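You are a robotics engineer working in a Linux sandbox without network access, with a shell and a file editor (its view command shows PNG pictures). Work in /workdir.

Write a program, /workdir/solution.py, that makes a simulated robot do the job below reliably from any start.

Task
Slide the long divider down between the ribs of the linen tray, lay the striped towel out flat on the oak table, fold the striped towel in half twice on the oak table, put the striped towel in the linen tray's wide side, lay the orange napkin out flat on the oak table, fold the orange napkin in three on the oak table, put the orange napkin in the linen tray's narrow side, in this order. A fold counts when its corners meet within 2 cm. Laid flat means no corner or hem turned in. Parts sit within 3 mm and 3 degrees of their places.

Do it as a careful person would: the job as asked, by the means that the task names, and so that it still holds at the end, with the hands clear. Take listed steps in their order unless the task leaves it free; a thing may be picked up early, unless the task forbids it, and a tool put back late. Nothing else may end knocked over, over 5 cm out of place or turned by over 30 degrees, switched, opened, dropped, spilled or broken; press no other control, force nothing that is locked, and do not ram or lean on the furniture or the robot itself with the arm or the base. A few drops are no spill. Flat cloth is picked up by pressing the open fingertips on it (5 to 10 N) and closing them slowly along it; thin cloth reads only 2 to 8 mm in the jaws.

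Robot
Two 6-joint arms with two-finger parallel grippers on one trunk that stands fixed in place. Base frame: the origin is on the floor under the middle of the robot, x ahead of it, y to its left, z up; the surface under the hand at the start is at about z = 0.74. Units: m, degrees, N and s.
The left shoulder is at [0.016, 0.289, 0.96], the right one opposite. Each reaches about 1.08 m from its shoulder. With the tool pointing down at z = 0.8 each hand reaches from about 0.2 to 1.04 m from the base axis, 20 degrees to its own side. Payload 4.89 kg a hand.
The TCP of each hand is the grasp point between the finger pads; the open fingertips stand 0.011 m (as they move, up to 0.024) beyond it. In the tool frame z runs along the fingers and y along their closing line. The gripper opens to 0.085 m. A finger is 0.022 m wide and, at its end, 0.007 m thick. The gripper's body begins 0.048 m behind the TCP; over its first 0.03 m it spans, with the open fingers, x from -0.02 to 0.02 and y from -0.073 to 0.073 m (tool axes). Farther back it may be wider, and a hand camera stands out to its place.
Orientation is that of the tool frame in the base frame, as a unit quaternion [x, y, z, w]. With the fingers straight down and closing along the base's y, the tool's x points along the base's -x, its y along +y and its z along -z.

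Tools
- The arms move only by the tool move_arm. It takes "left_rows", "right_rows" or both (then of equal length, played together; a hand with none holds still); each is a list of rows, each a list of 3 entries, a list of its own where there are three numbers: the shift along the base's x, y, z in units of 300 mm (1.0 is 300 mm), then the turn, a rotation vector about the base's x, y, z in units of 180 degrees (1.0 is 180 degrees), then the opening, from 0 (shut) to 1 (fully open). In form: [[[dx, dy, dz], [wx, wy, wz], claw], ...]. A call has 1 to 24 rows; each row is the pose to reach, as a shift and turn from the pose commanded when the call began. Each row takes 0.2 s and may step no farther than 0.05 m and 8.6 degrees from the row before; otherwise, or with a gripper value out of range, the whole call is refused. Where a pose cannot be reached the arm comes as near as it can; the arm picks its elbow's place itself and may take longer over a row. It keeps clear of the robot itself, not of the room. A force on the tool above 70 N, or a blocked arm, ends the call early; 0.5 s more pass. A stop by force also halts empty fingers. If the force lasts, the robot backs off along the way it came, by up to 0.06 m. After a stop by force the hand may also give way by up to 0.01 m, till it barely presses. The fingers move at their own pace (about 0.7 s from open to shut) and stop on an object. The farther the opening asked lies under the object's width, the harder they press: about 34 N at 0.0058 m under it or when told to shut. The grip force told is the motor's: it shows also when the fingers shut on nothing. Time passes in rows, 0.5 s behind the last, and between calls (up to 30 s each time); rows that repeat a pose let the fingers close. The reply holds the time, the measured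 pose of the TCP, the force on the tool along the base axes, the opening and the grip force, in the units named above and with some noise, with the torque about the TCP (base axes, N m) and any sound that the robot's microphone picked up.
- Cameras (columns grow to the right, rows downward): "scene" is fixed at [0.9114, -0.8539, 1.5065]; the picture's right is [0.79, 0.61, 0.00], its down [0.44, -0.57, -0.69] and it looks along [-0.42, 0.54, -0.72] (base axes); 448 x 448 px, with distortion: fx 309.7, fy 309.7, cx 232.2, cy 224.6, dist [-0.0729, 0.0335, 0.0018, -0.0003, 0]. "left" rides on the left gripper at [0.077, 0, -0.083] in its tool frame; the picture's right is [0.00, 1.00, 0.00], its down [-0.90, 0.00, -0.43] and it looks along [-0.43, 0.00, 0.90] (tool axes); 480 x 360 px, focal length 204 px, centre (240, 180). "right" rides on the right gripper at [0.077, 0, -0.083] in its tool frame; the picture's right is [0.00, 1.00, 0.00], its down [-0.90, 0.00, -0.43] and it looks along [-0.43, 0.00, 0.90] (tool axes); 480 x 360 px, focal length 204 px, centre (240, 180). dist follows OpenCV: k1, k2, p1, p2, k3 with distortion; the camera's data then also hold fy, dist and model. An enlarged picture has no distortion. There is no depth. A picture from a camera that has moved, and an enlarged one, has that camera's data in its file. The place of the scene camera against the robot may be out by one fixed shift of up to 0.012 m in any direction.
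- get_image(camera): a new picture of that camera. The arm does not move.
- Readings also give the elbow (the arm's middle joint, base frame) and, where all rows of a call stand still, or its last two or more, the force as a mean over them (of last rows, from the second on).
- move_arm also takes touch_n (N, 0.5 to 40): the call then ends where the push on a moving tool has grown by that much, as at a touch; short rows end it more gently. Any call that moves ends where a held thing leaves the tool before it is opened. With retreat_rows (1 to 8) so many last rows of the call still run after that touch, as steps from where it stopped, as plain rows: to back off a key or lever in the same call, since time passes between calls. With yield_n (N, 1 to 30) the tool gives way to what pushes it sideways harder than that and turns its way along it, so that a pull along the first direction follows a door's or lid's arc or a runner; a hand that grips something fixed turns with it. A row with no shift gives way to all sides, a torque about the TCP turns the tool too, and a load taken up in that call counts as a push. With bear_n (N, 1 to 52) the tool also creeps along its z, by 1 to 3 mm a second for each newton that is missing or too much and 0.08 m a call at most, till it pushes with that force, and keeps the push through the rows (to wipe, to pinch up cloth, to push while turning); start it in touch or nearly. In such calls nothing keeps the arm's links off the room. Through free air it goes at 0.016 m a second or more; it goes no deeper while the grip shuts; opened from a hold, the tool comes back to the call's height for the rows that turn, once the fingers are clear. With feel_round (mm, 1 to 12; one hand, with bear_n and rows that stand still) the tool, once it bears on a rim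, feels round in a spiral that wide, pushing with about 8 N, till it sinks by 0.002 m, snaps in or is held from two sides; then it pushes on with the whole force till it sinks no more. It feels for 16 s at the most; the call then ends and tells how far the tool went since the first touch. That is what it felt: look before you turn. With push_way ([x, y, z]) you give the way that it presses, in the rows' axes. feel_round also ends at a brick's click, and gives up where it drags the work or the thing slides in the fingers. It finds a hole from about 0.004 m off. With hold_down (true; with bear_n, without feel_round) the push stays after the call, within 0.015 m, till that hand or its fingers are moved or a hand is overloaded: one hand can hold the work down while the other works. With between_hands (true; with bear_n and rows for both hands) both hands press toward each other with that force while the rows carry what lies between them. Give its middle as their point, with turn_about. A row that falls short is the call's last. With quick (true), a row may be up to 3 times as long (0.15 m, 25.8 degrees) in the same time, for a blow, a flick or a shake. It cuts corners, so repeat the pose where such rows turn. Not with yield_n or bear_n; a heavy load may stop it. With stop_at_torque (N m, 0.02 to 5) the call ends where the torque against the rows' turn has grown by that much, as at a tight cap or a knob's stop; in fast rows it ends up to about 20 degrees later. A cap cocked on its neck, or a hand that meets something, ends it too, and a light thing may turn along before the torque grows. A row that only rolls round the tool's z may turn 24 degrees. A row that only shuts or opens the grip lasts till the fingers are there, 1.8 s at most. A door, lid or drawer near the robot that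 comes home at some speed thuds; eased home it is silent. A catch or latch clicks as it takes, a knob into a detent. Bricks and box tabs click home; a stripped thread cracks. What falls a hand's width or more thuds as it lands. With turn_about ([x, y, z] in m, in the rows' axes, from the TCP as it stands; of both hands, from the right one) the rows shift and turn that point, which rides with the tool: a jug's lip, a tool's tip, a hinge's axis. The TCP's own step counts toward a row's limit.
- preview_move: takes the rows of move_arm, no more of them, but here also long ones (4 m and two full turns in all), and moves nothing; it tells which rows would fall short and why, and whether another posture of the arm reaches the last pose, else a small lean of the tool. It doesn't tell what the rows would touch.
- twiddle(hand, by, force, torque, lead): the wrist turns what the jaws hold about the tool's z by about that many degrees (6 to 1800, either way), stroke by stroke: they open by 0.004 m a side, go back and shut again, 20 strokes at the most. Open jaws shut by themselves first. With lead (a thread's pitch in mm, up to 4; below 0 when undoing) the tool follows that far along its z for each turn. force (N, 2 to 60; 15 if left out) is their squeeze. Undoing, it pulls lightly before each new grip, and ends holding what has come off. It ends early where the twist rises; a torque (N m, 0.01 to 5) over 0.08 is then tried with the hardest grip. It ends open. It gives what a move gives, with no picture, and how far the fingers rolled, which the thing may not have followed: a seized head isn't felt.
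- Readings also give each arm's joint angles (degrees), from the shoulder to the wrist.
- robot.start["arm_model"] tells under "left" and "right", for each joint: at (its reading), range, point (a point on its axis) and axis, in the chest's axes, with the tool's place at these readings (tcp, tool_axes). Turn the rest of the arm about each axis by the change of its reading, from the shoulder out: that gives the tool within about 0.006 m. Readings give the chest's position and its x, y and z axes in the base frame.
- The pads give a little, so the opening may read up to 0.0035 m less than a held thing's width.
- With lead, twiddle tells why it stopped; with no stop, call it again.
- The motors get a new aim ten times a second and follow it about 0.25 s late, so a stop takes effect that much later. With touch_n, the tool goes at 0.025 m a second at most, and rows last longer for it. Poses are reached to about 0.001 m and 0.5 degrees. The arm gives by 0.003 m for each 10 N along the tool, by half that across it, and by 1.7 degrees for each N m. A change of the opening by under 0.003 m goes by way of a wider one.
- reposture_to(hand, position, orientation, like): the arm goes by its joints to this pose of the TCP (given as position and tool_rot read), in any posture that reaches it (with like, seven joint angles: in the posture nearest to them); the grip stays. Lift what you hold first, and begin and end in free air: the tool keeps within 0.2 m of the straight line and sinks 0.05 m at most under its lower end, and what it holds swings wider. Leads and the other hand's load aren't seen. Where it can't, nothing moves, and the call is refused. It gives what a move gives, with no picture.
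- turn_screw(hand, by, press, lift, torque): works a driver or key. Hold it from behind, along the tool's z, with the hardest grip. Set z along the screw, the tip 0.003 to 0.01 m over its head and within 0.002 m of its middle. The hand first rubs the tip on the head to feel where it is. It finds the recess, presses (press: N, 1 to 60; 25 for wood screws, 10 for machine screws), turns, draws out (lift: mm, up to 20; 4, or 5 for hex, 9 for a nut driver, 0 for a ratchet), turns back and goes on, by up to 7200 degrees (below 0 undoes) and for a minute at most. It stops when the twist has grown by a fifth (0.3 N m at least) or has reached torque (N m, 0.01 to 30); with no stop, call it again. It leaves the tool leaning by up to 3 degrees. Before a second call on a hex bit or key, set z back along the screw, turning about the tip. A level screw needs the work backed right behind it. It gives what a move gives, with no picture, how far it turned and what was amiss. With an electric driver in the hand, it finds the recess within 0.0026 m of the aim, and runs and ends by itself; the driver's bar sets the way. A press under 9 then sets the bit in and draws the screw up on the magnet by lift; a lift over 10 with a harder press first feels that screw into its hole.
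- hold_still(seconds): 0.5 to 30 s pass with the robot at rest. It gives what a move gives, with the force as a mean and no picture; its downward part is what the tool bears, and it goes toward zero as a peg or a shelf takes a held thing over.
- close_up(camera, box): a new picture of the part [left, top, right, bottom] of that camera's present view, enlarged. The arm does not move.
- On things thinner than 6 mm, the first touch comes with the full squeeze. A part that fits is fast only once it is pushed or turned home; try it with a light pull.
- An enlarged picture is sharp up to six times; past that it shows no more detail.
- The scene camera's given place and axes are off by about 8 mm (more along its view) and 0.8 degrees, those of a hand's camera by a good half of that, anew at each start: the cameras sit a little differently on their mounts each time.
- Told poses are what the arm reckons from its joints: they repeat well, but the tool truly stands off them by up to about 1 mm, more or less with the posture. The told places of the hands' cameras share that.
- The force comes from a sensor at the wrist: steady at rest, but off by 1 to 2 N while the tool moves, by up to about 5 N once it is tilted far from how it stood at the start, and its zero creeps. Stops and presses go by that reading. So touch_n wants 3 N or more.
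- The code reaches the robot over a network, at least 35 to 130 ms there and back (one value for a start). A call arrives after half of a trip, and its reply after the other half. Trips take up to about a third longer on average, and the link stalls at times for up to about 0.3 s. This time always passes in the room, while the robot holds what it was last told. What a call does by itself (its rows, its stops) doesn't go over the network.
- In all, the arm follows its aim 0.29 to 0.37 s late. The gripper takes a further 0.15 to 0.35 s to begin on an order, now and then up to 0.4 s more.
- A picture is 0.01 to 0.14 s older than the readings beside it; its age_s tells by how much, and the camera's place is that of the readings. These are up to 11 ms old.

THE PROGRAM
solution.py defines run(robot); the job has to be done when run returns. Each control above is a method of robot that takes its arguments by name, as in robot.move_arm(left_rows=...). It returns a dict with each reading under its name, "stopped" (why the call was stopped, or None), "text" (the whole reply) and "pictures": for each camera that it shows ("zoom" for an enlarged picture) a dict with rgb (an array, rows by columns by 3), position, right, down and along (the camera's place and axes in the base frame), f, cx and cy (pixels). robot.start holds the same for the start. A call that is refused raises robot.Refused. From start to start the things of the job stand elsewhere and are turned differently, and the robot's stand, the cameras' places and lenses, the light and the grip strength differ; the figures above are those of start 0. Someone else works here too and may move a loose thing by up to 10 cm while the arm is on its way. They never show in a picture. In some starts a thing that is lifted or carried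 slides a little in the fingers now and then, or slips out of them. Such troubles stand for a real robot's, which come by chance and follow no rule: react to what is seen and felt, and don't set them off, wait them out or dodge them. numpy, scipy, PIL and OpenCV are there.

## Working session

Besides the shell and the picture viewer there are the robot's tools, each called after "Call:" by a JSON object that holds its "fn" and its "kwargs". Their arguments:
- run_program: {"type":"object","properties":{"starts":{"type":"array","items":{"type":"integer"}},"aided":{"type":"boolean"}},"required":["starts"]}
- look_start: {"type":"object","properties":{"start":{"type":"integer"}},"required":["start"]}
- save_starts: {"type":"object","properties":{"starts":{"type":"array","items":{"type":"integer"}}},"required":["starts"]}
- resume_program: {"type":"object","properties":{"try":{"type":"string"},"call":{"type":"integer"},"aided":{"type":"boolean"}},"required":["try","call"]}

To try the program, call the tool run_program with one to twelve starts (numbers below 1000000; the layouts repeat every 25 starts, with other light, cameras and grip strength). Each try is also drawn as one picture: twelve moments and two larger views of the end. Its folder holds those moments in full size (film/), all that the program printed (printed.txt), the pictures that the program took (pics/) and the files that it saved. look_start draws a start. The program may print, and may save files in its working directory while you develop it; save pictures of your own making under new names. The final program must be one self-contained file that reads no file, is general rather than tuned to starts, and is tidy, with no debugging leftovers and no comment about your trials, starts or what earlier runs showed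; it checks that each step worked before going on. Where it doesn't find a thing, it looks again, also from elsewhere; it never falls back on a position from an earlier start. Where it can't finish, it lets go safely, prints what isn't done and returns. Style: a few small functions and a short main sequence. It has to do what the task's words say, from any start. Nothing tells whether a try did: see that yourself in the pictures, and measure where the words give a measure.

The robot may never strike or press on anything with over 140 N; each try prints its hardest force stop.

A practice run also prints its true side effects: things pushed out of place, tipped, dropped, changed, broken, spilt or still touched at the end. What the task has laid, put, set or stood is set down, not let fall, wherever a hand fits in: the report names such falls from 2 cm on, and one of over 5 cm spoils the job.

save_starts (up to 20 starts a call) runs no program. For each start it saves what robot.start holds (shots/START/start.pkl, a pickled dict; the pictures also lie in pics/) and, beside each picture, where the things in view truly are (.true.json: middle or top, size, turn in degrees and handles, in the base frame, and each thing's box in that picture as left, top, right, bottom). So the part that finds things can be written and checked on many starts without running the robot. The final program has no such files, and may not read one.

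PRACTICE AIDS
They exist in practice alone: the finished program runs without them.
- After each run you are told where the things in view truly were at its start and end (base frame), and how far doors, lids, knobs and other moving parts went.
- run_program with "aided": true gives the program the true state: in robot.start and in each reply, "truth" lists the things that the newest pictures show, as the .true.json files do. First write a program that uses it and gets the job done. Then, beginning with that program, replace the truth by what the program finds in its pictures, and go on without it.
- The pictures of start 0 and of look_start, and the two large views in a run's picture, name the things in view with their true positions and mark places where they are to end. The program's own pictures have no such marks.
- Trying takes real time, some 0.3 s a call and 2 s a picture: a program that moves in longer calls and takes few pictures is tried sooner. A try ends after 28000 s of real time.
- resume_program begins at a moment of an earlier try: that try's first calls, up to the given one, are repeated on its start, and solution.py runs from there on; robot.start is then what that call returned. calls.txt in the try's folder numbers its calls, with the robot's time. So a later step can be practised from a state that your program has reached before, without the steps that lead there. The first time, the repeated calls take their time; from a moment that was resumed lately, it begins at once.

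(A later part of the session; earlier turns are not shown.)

```bash
cd /workdir && wc -l dev/p/*.py && cat dev/p/1_base.py dev/p/6_hands.py
```

```text
  199 dev/p/1_base.py
  143 dev/p/2_see.py
   98 dev/p/3_scene.py
  173 dev/p/4_divider.py
  114 dev/p/5_cloth.py
  137 dev/p/6_hands.py
  208 dev/p/7_steps.py
 1072 total
"""Fit the divider into the linen tray, then flatten, fold and stow the towel and the napkin."""
from dataclasses import dataclass, replace
from itertools import product

import cv2
import numpy as np
from scipy.ndimage import gaussian_filter1d
from scipy.spatial.transform import Rotation as Rot

X, Y, UP = np.eye(3)
HANDS = ("left", "right")
SHOULDER = {"left": np.array([0.06, 0.42, 0.96]), "right": np.array([0.06, -0.42, 0.96])}
TABLE = 0.74                            # height of the table top
TIP = 0.024                             # from the TCP to the shut fingertips
WRIST = 0.266                           # from the wrist to the shut fingertips
CAMERA = np.array([0.077, 0, -0.107])   # from the shut fingertips to the camera, in tool axes
OPEN, PINCH = 0.085, 0.046              # the widest opening, and that from which cloth is pinched
LEAN = -17                              # keeps the wrist off the robot's body at the table's near edge
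PRESS, GIVE = 8.0, 0.0003               # the push on cloth, and how far the arm gives for each newton

TABLE_SIZE, MOULDING = np.array([0.78, 1.2]), 0.01   # the flat top, and the edge round it
TRAY_SIZE = np.array([0.36, 0.35, 0.045])
DIVIDER_SIZE = np.array([0.344, 0.008, 0.05])
SEAT = 0.03                             # height of the seated divider's middle above the table
BEVEL = 0.002                           # radius of the wooden edges
SLOT = -0.03                            # across the tray, from its middle
WIDE_SIDE, NARROW_SIDE = (0.071, 0.194), (-0.101, 0.134)   # the middle and the width of each

# Weights on the logarithm of red, green and blue. HUE does not change with the light's colour.
HUE, GREY, BRIGHT = np.array([[-1, 1.5, -0.5], [-1, 0, 1], [0.5, 0.5, 0]])
PALE_WOOD = HUE + 0.04 * BRIGHT
DARK_WOOD = -HUE + 0.1 * GREY - 0.15 * BRIGHT
ORANGE = -HUE - 0.2 * GREY + 0.03 * BRIGHT


class Failed(Exception):
    """A step cannot be finished."""


    """A thing was moved, missed or lost: the step has to begin again with a new look."""


# ---------------------------------------------------------------- geometry

def length(v):
    return np.linalg.norm(v, axis=-1)


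def unit(v):
    return v / length(v)[..., None]


def level(v):
    return unit(v * (X + Y))


def best(candidates):
    return max(candidates, key=lambda candidate: candidate[0])


def heading(v):
    return np.degrees(np.arctan2(v[1], v[0]))


def turn(axis, angle):
    return Rot.from_rotvec(axis * np.radians(angle))


def way(angle):
    return turn(UP, angle).apply(X)


def at(p, height=0.0):
    """The point at this height above the table."""
    return np.array([p[0], p[1], TABLE + height])


def middle(*points):
    return at(np.mean(points, 0))


def tool(yaw=0.0, pitch=0.0):
    """Fingers down, closing across the direction yaw; pitch leans the wrist back from it."""
    return turn(UP, yaw) * turn(Y, 180 - pitch)


def twist(rot):
    """The turn away from the wrist's middle position; going along it never winds the wrist up."""
    return (rot * tool().inv()).as_rotvec()


def grid(low, high, step, height=0.0):
    x, y = np.mgrid[low[0]:high[0]:step, low[1]:high[1]:step]
    return np.dstack([x, y, np.full(x.shape, TABLE + height)])


@dataclass
class Box:
    """A rigid thing; its shade is higher inside its outline than outside."""
    centre: np.ndarray
    rot: Rot
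    size: np.ndarray
    shade: np.ndarray

    def point(self, local):
        return self.centre + self.rot.apply(local)

    def moved(self, change):
        return replace(self, centre=self.point(change[:3]), rot=self.rot * Rot.from_rotvec(change[3:]))

    def outline(self, eye):
        """The middle and direction, in the box's axes, of each edge that bounds it as seen from eye."""
        eye, half = self.rot.inv().apply(eye - self.centre), self.size / 2
        for (along, u, v), a, b in product(((X, Y, UP), (Y, UP, X), (UP, X, Y)), (-1, 1), (-1, 1)):
            if (a * eye @ u > half @ u) != (b * eye @ v > half @ v):
                yield (a * u + b * v) * (half - BEVEL), along


# ---------------------------------------------------------------- moving

class Arms:
    """Moves the hands through goals of the form {hand: (fingertip place, orientation, opening)}."""

    def __init__(self, robot):
        self.robot, self.last, self.aim = robot, robot.start, {}
        for hand in HANDS:
            self.aim[hand] = (*self.pose(hand), OPEN)

    def pose(self, hand):
        rot = Rot.from_quat(self.last[hand + "_tool_rot"])
        return self.last[hand + "_position"] + rot.apply(UP * TIP), rot

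    def width(self, hand):
        return self.last[hand + "_gripper_width"]

    def push(self, hand):
        return self.last[hand + "_contact_force"][2]

    def path(self, goals, step, rows):
        """Cut the way into rows; what a goal leaves out stays as it is."""
        now, path = {h: self.aim[h] for h in goals[0]}, []
        for goal in goals:
            goal = {h: [old if new is None else new for new, old in zip((*goal[h], None, None), now[h])]
                    for h in now}
            spin = {h: twist(goal[h][1]) - twist(now[h][1]) for h in now}
            count = max(max(length(goal[h][0] - now[h][0]) / step, length(spin[h]) / 0.14, rows) for h in now)
            for t in np.linspace(0, 1, int(np.ceil(count)) + 1)[1:]:
                path.append({h: (p + t * (goal[h][0] - p), Rot.from_rotvec(twist(rot) + t * spin[h]) * tool(),
                                 gap + t * (goal[h][2] - gap)) for h, (p, rot, gap) in now.items()})
            now = path[-1]
        return path

    def row(self, hand, pose):
        (p0, rot0, _), (p, rot, gap) = self.aim[hand], pose
        shift = p - p0 - (rot.apply(UP) - rot0.apply(UP)) * TIP
        spin = (rot * rot0.inv()).as_rotvec()
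        return [(shift / 0.3).tolist(), (spin / np.pi).tolist(), float(np.clip(gap / OPEN, 0, 1))]

    def go(self, *goals, step=0.045, rows=1, hold=0, **options):
        """Pass through the goals; returns why the move fell short, or None."""
        path = self.path(goals, step, rows)
        path += path[-1:] * hold
        while path:
            part, hands = path[:24], list(path[0])
            self.last = self.robot.move_arm(
                **{h + "_rows": [self.row(h, poses[h]) for poses in part] for h in hands}, **options)
            short = "out of reach" in self.last["text"] and any(
                length(self.pose(h)[0] - part[-1][h][0]) > 0.003 for h in hands)
            stop = self.last["stopped"] or ("out of reach" if short else None)
            if not stop:
                self.aim.update(part[-1])
                path = path[24:]
                continue
            self.aim.update({h: (*self.pose(h), self.aim[h][2]) for h in hands})
            if "left the tool" not in self.last["text"] or any(part[-1][h][2] < 1e-6 for h in hands):
                return stop
            # Open fingers that come off a cloth are reported as a loss; go on from the row reached.
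            off = [sum(length(poses[h][0] - self.aim[h][0]) for h in hands) for poses in part]
            reached = np.argmin(off - 1e-4 * np.arange(len(off)))
            path = self.path(path[min(reached + 1, len(path) - 1):], 0.045, 1)
        return None

    def shift(self, hands, by, gap=None, **options):
        return self.go({h: (self.aim[h][0] + by, None, gap) for h in hands}, **options)


def reach(hand, p, rot, nearest=0.335):
    """The goal for this pose, leaned as little as the arm needs to get there."""
    axis = np.cross(UP, level(p - rot.apply(UP * WRIST) - SHOULDER[hand]))
    for angle in sorted(range(-40, 41, 2), key=abs):
        leaned = turn(axis, angle) * rot
        wrist = p - leaned.apply(UP * WRIST) - SHOULDER[hand]
        radius = length(wrist[:2])
        if radius > nearest and np.hypot(np.sqrt(radius ** 2 - 0.134 ** 2) - 0.1, wrist[2]) < 0.79:
            return {hand: (p, leaned)}
    return {hand: (p, rot)}




# ---------------------------------------------------------------- handling cloth

def over(grips, height, gap):
    """The goals that hold the lowest corner of the open fingers this high above each grip's point."""
    goals = {}
    for hand, (p, rot) in grips.items():
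        corner = [0.011, gap / 2 + 0.007, -drawn_back(gap)]
        goals[hand] = (p + UP * (height + abs(rot.as_matrix()[2]) @ corner), rot, gap)
    return goals


def drawn_back(gap):
    """How much shorter the fingers are when open."""
    return 0.0125 * (gap / OPEN) ** 3.5


def press(arms, grips, gap):
    """Press the open fingertips on the cloth. Returns a function that gives goals which keep that push."""
    arms.go(over(grips, 0.07, gap), over(grips, 0.025, gap))
    free = {h: arms.push(h) for h in grips}
    arms.go(*(over(grips, height, gap) for height in (0.007, 0.004, 0.002, 0.001, 0, -0.001)))
    for _ in range(5):
        lack = {h: PRESS - arms.push(h) + free[h] for h in grips}
        if max(map(abs, lack.values())) < 0.2 * PRESS:
            break
        arms.go({h: (arms.aim[h][0] - UP * GIVE * lack[h],) for h in grips}, step=0.001)
    sunk = {h: arms.aim[h][0] - p for h, (p, _, _) in over(grips, 0, gap).items()}
    return lambda goal, gap: {h: (p + sunk[h], rot, gap) for h, (p, rot, _) in over(goal, 0, gap).items()}


def drag(bench, grips, *goals, gap=0.08):
    """Slide the cloth over the table under the open fingertips."""
    arms = bench.arms
    for hand in set(HANDS) - set(grips):
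        bench.park(hand)
    pressing = press(arms, grips, gap)
    arms.go(*(pressing(goal, gap) for goal in goals), step=0.035)
    arms.shift(grips, UP * 0.09)


def pinch(bench, cloth, left, right, tilt):
    """Pinch up a ridge from left to right. Returns a function that gives goals for carrying the ridge.

    The ridge is carried a little slack and with its ends tilted up; pulled taut, the cloth hangs in flutes."""
    arms, centre, line = bench.arms, middle(left, right), heading(left - right)
    grips = {**reach("left", left, tool(line - 180, 4)), **reach("right", right, tool(line, 4))}
    arms.go(over(grips, 0.07, PINCH), hold=2)
    still_there(bench, cloth)
    pressing = press(arms, grips, PINCH)
    arms.go(pressing(grips, 0.0), rows=8, hold=4)
    arms.shift(HANDS, UP * 0.007, hold=1)
    if min(map(arms.width, HANDS)) < 0.00165:
        arms.go(pressing(grips, 0.0), pressing(grips, PINCH + 0.015), rows=5, hold=2)
        arms.shift(HANDS, UP * 0.09)
        raise Again(f"the {cloth.name} is not pinched well")

    def carried(to, height, new_line=line, roll=0):
        spin, goals = turn(UP, new_line - line), {}
        for hand, (p, rot) in grips.items():
            p = at(to + spin.apply(p - centre - level(p - centre) * 0.001), height)
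            goals.update(reach(hand, p, turn(way(new_line), roll) * spin * rot * turn(Y, tilt)))
        return goals
    return carried


def let_go(arms, hands, away):
    """Raise the upper finger off the cloth and draw the lower one out from under it."""
    across = arms.aim[hands[0]][1].apply(Y)
    arms.shift(hands, across * np.sign(across[2]) * 0.012, 0.028, rows=3, hold=2)
    arms.shift(hands, away + UP * 0.008, step=0.013)
    righted = turn(np.cross(UP, level(away)), -15)
    arms.go({h: (arms.aim[h][0] + level(away) * 0.02 + UP * 0.09, righted * arms.aim[h][1]) for h in hands})


def rolled(direction, roll):
    """Fingers closing in the upright plane of this direction, and pointing toward it by roll."""
    return turn(np.cross(direction, UP), roll) * tool(heading(direction) + 90)


def sweep(arms, origin, direction, *stations, **options):
    """Take the left hand through stations (distance along the direction, height, roll)."""
    arms.go(*(reach("left", at(origin + direction * along, height), rolled(direction, roll), 0.3)
              for along, height, roll in stations), **options)


def tow(bench, p, direction, stops):
    """Drag a strip by its front, the hand turning as the strip trails behind it."""
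    goals, tail = [{"left": (p, tool(heading(direction) % 180 - 90, LEAN))}], p - direction * 0.2
    for stop in stops:
        for p in np.linspace(p, stop, int(length(stop - p) / 0.033) + 2)[1:]:
            tail = p - level(p - tail) * 0.2
            goals.append({"left": (p, tool(heading(p - tail) % 180 - 90, LEAN))})
    drag(bench, *goals, gap=0.07)


def bring_over_edge(bench, cloth, overhang):
    """Slide a folded cloth along the front of the tray until its end sticks out over the table's left edge."""
    lane, beside = bench.near + 0.1, bench.tray.centre[1]
    route = [at(p) for p in ((lane + 0.07, beside - 0.32), (max(lane - 0.01, 0.305), beside - 0.2),
                             (lane - 0.01, beside - 0.06), (lane, bench.end - 0.1))]
    for _ in range(8):
        front, back = cloth.ends(Y)
        direction = level(front - back)
        if abs(front[1] - bench.end - overhang) < 0.005 and direction[1] > 0.98:
            return
        if front[1] < bench.end - 0.06:
            start = front - direction * 0.075
            tow(bench, start, direction, [p for p in route if p[1] > start[1] - 0.05 * (p[0] < start[0])])
        else:
            drag(bench, {"left": (front - direction * 0.08, tool(heading(direction) - 90, LEAN))},
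                 {"left": (at([lane, bench.end + overhang - 0.08]), tool(0, LEAN))}, gap=0.07)
        find(bench, cloth, at([lane, bench.end - length(front - back) / 2]))
    raise Failed(f"the {cloth.name} does not come to the table's edge")


def take_by_end(bench, cloth, overhang, aside=0.0):
    """Grip all layers of a folded cloth, one finger under its overhanging end; returns where."""
    bring_over_edge(bench, cloth, overhang)
    arms, edge = bench.arms, at([cloth.ends(Y)[0][0] + aside, bench.end])
    rot = rolled(-Y, 52)

    def lower_finger(inward, height, gap=0.07):
        return {"left": (at(edge - Y * inward, height) + rot.apply([0, -gap / 2, drawn_back(gap)]), rot, gap)}

    low, wide = -overhang - 0.003, overhang + 0.046
    arms.go(lower_finger(-0.07, 0.08, wide), lower_finger(-0.06, low, wide), lower_finger(-0.02, low, wide))
    if arms.go(lower_finger(-0.006, low, wide), lower_finger(-0.0055, 0), touch_n=10):
        arms.go(lower_finger(-0.012, -0.01), lower_finger(-0.01, 0.003), step=0.008)
    arms.go(lower_finger(-0.001, 0.005))
    arms.go(lower_finger(0.003, 0.022, 0.0), rows=9, hold=5)
    if arms.width("left") < 0.0008:
        arms.go(lower_finger(-0.05, 0.04, 0.03), lower_finger(-0.05, 0.12))
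        find(bench, cloth, middle(*cloth.corners))
        raise Again(f"the end of the {cloth.name} is not gripped")
    return edge
```

```bash
cd /workdir && cat dev/p/7_steps.py dev/p/5_cloth.py
```

```text
# ---------------------------------------------------------------- laying out, folding and stowing

def push_back(bench, cloth):
    """Slide a cloth out of the room that the other one needs."""
    front, back = find(bench, cloth, bench.place(0.55, 0.04)).ends(-X)
    if cloth.corners[:, 0].min() < bench.near + 0.48:
        drag(bench, reach("right", front + level(back - front) * 0.16, tool(heading(back - front), 20)),
             reach("right", bench.place(0.67, 0.035), tool(0, 20)), gap=0.04)
        if find(bench, cloth, bench.place(0.62, 0.035)).corners[:, 0].min() < bench.near + 0.47:
            raise Again(f"the {cloth.name} is in the way")


def fetch(bench, cloth):
    """Slide a rumpled cloth to the front and turn it so that its pleats run from left to right."""
    a, b, c, d = find(bench, cloth, bench.place(0.55, -0.1)).side(Y)
    pleats = (heading(max(a + b - c - d, a + c - b - d, key=length)) - 45) % 180 + 45
    start, yaw = middle(a, b, c, d), (pleats - 45) % 90 + 45
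    if pleats < 135:
        via, goal = at([bench.near + 0.33, start[1]]), bench.place(0.28)
    else:
        start, via, goal = start - X * 0.03, bench.place(0.4, -0.06), bench.place(max(0.45 - bench.near, 0.1), 0.03)
    drag(bench, reach("right", start, tool(yaw)), reach("right", via, tool(yaw)),
         reach("right", goal, tool(yaw + 90 - pleats)), gap=0.075)
    if length(middle(*find(bench, cloth, goal).corners) - goal) > 0.08:
        raise Again(f"the {cloth.name} did not come along")


def pull_out(bench, cloth, x):
    """Draw the far hem back to x."""
    (hem, out), goal = cloth.border(X), bench.place(x - bench.near)
    drag(bench, reach("right", hem - out * 0.014, tool(heading(out), -10)), reach("right", goal, tool(0, -10)))
    find(bench, cloth, goal - X * cloth.long / 2)


def pull_in(bench, cloth):
    """Draw the near hem to the table's edge, where a part of it that is turned under falls open."""
    hem, out = cloth.border(-X)
    edge, inside = (reach("left", bench.place(x), tool(0, -4)) for x in (0.008, 0.113))
    drag(bench, reach("left", hem - out * 0.027, tool(heading(-out), -4)), edge)
    if cloth.extent(X) > cloth.long - 0.085:
        drag(bench, inside, *[edge] * 5, inside)
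    find(bench, cloth, bench.place(cloth.long / 3))


def flatten(bench, cloth):
    """Draw the cloth to and fro by its hems until its outline has its full size."""
    goal = max(bench.near + 0.02 + cloth.long, 0.66)
    if cloth.extent(X) < 0.17:
        pull_out(bench, cloth, goal)
    for attempt in range(7):
        if cloth.misfit(cloth.long, cloth.wide).min() > -0.012 - 0.002 * attempt:
            return
        pull_in(bench, cloth)
        pull_out(bench, cloth, goal)
    raise Failed(f"the {cloth.name} does not lie flat")


def turn_across(bench, cloth):
    """Turn the flat cloth by two corners until each hand can reach one of its hems."""
    _, left, right, _ = cloth.side(-X)
    centre, inward = middle(*cloth.corners), level(right - left) * 0.035
    angle = 121 - heading(np.subtract(*cloth.ends(-X))) % 360
    goal = bench.place(min(0.255, 0.56 - bench.near), -0.12)

    def grips(share):
        spin, to = turn(UP, angle * share), centre + (goal - centre) * share
        return {**reach("left", to + spin.apply(left + inward - centre), spin * tool(-30, 18 * share - 18)),
                **reach("right", to + spin.apply(right - inward - centre), spin * tool(120))}

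    drag(bench, *map(grips, np.linspace(0, 1, 10)), gap=0.04)
    if find(bench, cloth, goal, 31).extent(way(121)) < cloth.long - 0.03:
        raise Failed(f"the {cloth.name} did not turn flat")


def check_fold(cloth, long, wide):
    misfit = abs(cloth.misfit(long, wide)).max()
    if misfit > 0.035:
        raise Failed(f"the outline of the folded {cloth.name} is {misfit * 100:.0f} cm off")


def fold_lengthwise(bench, cloth):
    """Lift the cloth by the middle of both hems, so that its halves hang together, and lay it down."""
    arms, (left, right) = bench.arms, find(bench, cloth, middle(*cloth.corners), 31).ends(way(121))
    inward, start, drop = level(right - left) * 0.019, middle(left, right), cloth.wide / 2 - 0.02
    ridge = pinch(bench, cloth, left + inward, right - inward, 6)
    line, ahead, end = 105, way(15), bench.place(0.255, -0.085)
    foot = end - ahead * (drop + 0.05)
    arms.go(ridge(start, 0.012), ridge(start, drop * 0.6), ridge(start, drop + 0.02),
            ridge(middle(start, foot), drop + 0.04, line + 8), ridge(foot, drop + 0.035, line), step=0.03, hold=5)
    arms.go(ridge(foot + ahead * 0.01, drop + 0.02, line), ridge(foot + ahead * 0.09, drop - 0.02, line, 20),
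            ridge(end - ahead * 0.02, 0.035, line, 40), ridge(end, 0.012, line, 40), step=0.02)
    let_go(arms, HANDS, ahead * 0.06)
    check_fold(find(bench, cloth, end - ahead * 0.07, 15), cloth.long, cloth.wide / 2)


def fold_across(bench, cloth):
    """Carry one end of the strip over and a little too far, so that its loose corners trail as it lands."""
    grip, (a, b, c, d) = take_by_end(bench, cloth, 0.024, -0.012), cloth.side(Y)
    skew = np.clip(heading(b - a) + heading(d - c), -12, 12)
    end = c + turn(UP, skew).apply((grip - a) * (X - Y)) + [-0.001, 0.024, 0]
    arc = ((0.34, 0.05, 10), (0.29, 0.09, -35), (0.26, 0.115, -45), (0.21, 0.15, -45), (0.16, 0.15, -45),
           (0.1, 0.135, -45), (0.04, 0.1, -45), (-0.006, 0.06, -45), (0, 0.018, -45))
    bench.arms.go(*(reach("left", at(end + Y * to_go - X * 0.008 * bool(to_go), height),
                          rolled(way(skew * (1 - to_go / 0.4) - 90), roll), 0.3)
                    for to_go, height, roll in arc), step=0.02)
    let_go(bench.arms, ["left"], -Y * 0.045)
    check_fold(find(bench, cloth, middle(c, d) + Y * cloth.long / 4), cloth.long / 2, cloth.wide / 2)


def turn_round(bench, cloth):
    """Turn the folded cloth end for end, so that it will be carried by the end where its layers are loose."""
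    front, back = cloth.ends(-Y)
    tow(bench, front + level(back - front) * 0.075, level(front - back), [bench.place(0.1, 0.06), bench.place(0.15, -0.06)])
    front, back = find(bench, cloth, bench.place(0.14, -0.02)).ends(-Y)
    drag(bench, {"left": (middle(front, back), tool(heading(front - back)))},
         {"left": (bench.place(0.14, -0.02), tool(95))})
    if length(find(bench, cloth, bench.place(0.14, -0.02)).misfit(cloth.long / 2, cloth.wide / 2)) > 0.06:
        raise Failed(f"the {cloth.name} did not keep its folds")


def fold_in_three(bench, cloth):
    """Lift the cloth a third from its near hem, and lay that ridge on the far hem."""
    arms, (right, left, _, _) = bench.arms, find(bench, cloth, middle(*cloth.corners)).side(-X)
    third, held, inward = cloth.long / 3, 0.022, level(right - left)
    ahead, swing = np.cross(UP, inward), third - held
    left, right = left + ahead * (third - 0.002) + inward * 0.022, right + ahead * (third - 0.009) - inward * 0.017
    ridge, start = pinch(bench, cloth, left, right, 0), middle(left, right)
    arms.go(ridge(start, 0.012), ridge(start + ahead * swing * 0.3, swing * 0.82),
            ridge(start + ahead * swing, swing + 0.012, roll=15), step=0.015, hold=2)
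    hem = [corner_near(bench, camera, cloth, corner - ahead * held)
           for camera, corner in zip((bench.left, bench.right), cloth.side(X))]
    line = heading(hem[0] - hem[1]) + 3
    ahead = way(line - 90)
    end = middle(*hem) - ahead * (held - 0.001) + inward * 0.012
    arms.go(ridge(end - ahead * swing * 0.35, swing * 0.76, line, 33), ridge(end, 0.018, line, 33), step=0.015)
    let_go(arms, HANDS, ahead * 0.06)
    check_fold(find(bench, cloth, end - ahead * 0.02), cloth.wide, third)


def stow(bench, cloth, side, width, overhang, aside, roll):
    """Let the folded cloth hang from one end, set its foot down at the tray's far wall and lay it in."""
    arms, tray = bench.arms, refind_tray(bench)
    edge, drop = take_by_end(bench, cloth, overhang, aside), cloth.extent(Y) - overhang
    end, along = at(tray.point([-0.1, side + aside * 0.6, 0])), tray.rot.apply(X)
    peek("grip")
    sweep(arms, edge, -Y, (0.02, 0.05, 15), (0.05, 0.09, roll - 20), (0.08, 0.16, roll - 15),
          (0.1, drop + 0.1, roll - 10), step=0.025)
    sweep(arms, end, along, (drop + 0.052, drop + 0.1, roll), step=0.03, hold=6)
    peek("over")
    sweep(arms, end, along, (drop + 0.052, drop + 0.022, roll), (drop - 0.053, drop - 0.018, roll),
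          (0.04, 0.05, roll + 10), (0.015, 0.026, 28), (0, 0.024, 28), step=0.02)
    peek("held")
    let_go(arms, ["left"], -along * (overhang + 0.008))
    centre = at(tray.point(Y * side))
    spots = tray.rot.inv().apply(find(bench, cloth, centre).spots - centre)
    if (abs(spots[:, :2]) - [DIVIDER_SIZE[0] / 2, width / 2]).max() > 0.02:
        raise Failed(f"the {cloth.name} does not lie within its side of the tray")


# ---------------------------------------------------------------- the job

def stand_clear(arms):
    """Set down whatever is held, open the fingers and raise both hands."""
    for hand in HANDS:
        p, _, gap = arms.aim[hand]
        if gap < 0.001 < arms.width(hand):
            arms.go({hand: (at(p, 0.015),)}, touch_n=6)
        arms.shift([hand], 0, max(gap, arms.width(hand) + 0.02), rows=3)
        arms.go({hand: (at(p, max(p[2] - TABLE, 0.2)),)})


def attempt(bench, step, *things):
    for _ in range(10):
        try:
            return step(bench, *things)
        except Again as trouble:
            print(f"Trying again: {trouble}.")
            stand_clear(bench.arms)
    raise Failed("ten attempts went wrong")


def run(robot):
    bench = Bench(robot)
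    towel, napkin = Cloth("striped towel", striped, 0.448, 0.29), Cloth("orange napkin", orange, 0.277, 0.268)
    steps = [("finding the table and the tray", survey),
             ("sliding the divider in", insert_divider),
             ("making room for the towel", push_back, napkin),
             ("fetching the towel", fetch, towel),
             ("laying the towel flat", flatten, towel),
             ("turning the towel", turn_across, towel),
             ("folding the towel once", fold_lengthwise, towel),
             ("folding the towel again", fold_across, towel),
             ("turning the folded towel", turn_round, towel),
             ("putting the towel in the wide side", stow, towel, *WIDE_SIDE, 0.027, 0.012, -10),
             ("fetching the napkin", fetch, napkin),
             ("laying the napkin flat", flatten, napkin),
             ("folding the napkin in three", fold_in_three, napkin),
             ("putting the napkin in the narrow side", stow, napkin, *NARROW_SIDE, 0.037, 0, 18)]
    try:
        while steps:
            attempt(bench, *steps[0][1:])
            steps.pop(0)
        print("The job is done.")
    except (Failed, robot.Refused) as trouble:
        print(f"Stopped: {trouble}. Not done: {', '.join(step[0] for step in steps)}.")
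        stand_clear(bench.arms)
# ---------------------------------------------------------------- finding cloth

def disc(radius):
    return cv2.getStructuringElement(cv2.MORPH_ELLIPSE, (2 * radius + 1,) * 2)


def striped(colours, _):
    """Green, and the white beside it."""
    green = cv2.morphologyEx(np.uint8(colours @ HUE > 0.33), cv2.MORPH_OPEN, disc(1))
    return (colours @ ORANGE < -0.2) & (cv2.dilate(green, disc(5)) > 0)


def orange(colours, off_table):
    """What is nearer in colour to the orange beside it than to the wood round it."""
    floor = off_table & (colours @ (GREY - BRIGHT / 2) > 0.1)
    shade = cv2.GaussianBlur(colours @ ORANGE * ~floor, (3, 3), 1)
    patch = largest_patch(shade > max(0.6 * cv2.blur(np.nan_to_num(shade), (21, 21)).max(), 0.11))
    for _ in range(4):
        ring = (cv2.dilate(np.uint8(patch), disc(12)) > patch) & np.isfinite(shade)
        if ring.any():
            total, count = (cv2.blur(np.where(patch, values, 0), (41, 41)) for values in (np.nan_to_num(shade), 1.0))
            inside = (total + 0.002 * np.nanmedian(shade[patch])) / (count + 0.002)
            patch = largest_patch(shade > (np.fmax(inside, 0.11) + np.clip(np.median(shade[ring]), -0.04, 0.05)) / 2)
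    return patch


@dataclass
class Cloth:
    name: str
    pattern: callable
    long: float
    wide: float
    spots: np.ndarray = None     # what it covered when last seen
    corners: np.ndarray = None

    def side(self, direction):
        """The left and right end of the side that faces this way, then those of the opposite side."""
        turns = [np.roll(self.corners, k, 0)[[1, 0, 2, 3]] for k in range(4)]
        return max(turns, key=lambda c: level(c[0] + c[1] - c[2] - c[3]) @ direction)

    def ends(self, direction):
        """The middle of the side that faces this way, and that of the opposite side."""
        return self.side(direction).reshape(2, 2, 3).mean(1)

    def extent(self, direction):
        return length(np.subtract(*self.ends(direction)))

    def border(self, direction):
        """Where both open fingertips just reach the side that faces this way, and the way it faces."""
        a, b, _, _ = self.side(direction)
        out = np.cross(level(a - b), UP)
        ahead, aside = np.array([out, level(a - b)]) @ (self.spots - middle(a, b)).T
        depth = min(ahead[abs(aside - finger) < 0.005].max(initial=-0.05) for finger in (-0.043, 0.043))
        return middle(a, b) + out * (depth + 0.001), out

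    def misfit(self, long, wide):
        """How much longer each side is than that of a rectangle of this size."""
        sides = length(self.corners - np.roll(self.corners, 1, 0))
        return np.roll(sides, int(sides @ [1, -1, 1, -1] < 0)) - [long, wide, long, wide]


def largest_patch(mask):
    mask = cv2.morphologyEx(cv2.morphologyEx(np.uint8(mask), cv2.MORPH_OPEN, disc(1)), cv2.MORPH_CLOSE, disc(3))
    contours, _ = cv2.findContours(mask, cv2.RETR_EXTERNAL, cv2.CHAIN_APPROX_NONE)
    return cv2.drawContours(mask * 0, sorted(contours, key=cv2.contourArea)[-1:], -1, 1, cv2.FILLED) > 0


def outline(bench, view, cloth):
    """The spots that the cloth covers, their corners (anticlockwise), and whether all of it is in view."""
    points = bench.table(0.002, 0, -0.06)[:-22, 30:]
    colours = view.colours(points + UP * 0.003)
    red, green, blue = np.moveaxis(colours, -1, 0)
    overexposed = red + view.camera.oak[0] > np.log(248)
    red[overexposed] = np.maximum(red, 2 * green - blue)[overexposed]
    patch = largest_patch(cloth.pattern(colours, (points[..., 0] < bench.near) | (points[..., 1] > bench.end)))
    if cv2.erode(np.uint8(patch), disc(8)).sum() < 300:
        return None, None, False
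    spots = points[patch]
    angle = cv2.minAreaRect(np.float32(spots[:, :2]))[2]
    diagonals = np.array([way(angle + 45 + 90 * k) for k in range(4)])
    corners = spots[np.argmax(spots @ diagonals.T, 0)] + diagonals * 0.004
    return spots, corners, np.isfinite(colours[cv2.dilate(np.uint8(patch), disc(3)) > 0]).all()


def find(bench, cloth, place, yaw=90):
    """Look down on the cloth; where it is not wholly in view, look again from elsewhere."""
    elsewhere = [bench.place(*spot) for spot in ((0.4, 0), (0.4, -0.24), (0.15, 0.5), (0.48, 0.5), (0.4, 0.15))]
    for attempt in range(8):
        left = place[1] > bench.place(0, 0.22)[1]
        camera, other = (bench.left, "right") if left else (bench.right, "left")
        offset = [np.clip(place[0], 0.3 if left else 0.42, 0.72) - place[0], 0, min(0.44 + 0.03 * attempt, 0.56)]
        bench.park(other)
        view = camera.look(at(place), offset, 0 if left else yaw)
        cloth.spots, cloth.corners, whole = outline(bench, view, cloth)
        if whole:
            return cloth
        place = elsewhere[attempt % 5] if cloth.corners is None else middle(*cloth.corners)
    raise Failed(f"the {cloth.name} is not found")


def corner_near(bench, camera, cloth, expected):
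    """The corner of the cloth that the camera sees near where one is expected."""
    _, corners, _ = outline(bench, camera.look(), cloth)
    near = [] if corners is None else [p for p in corners if length(p - expected) < 0.035]
    return min(near, key=lambda p: length(p - expected), default=expected)


def still_there(bench, cloth):
    """Make sure, with the hands just above it, that the cloth has not been moved."""
    known = np.float32(cloth.corners[:, :2])
    for camera in (bench.left, bench.right):
        _, corners, _ = outline(bench, camera.look(), cloth)
        if corners is None or min(cv2.pointPolygonTest(known, tuple(p[:2]), True) for p in corners) < -0.018:
            raise Again(f"the {cloth.name} has been moved")
```

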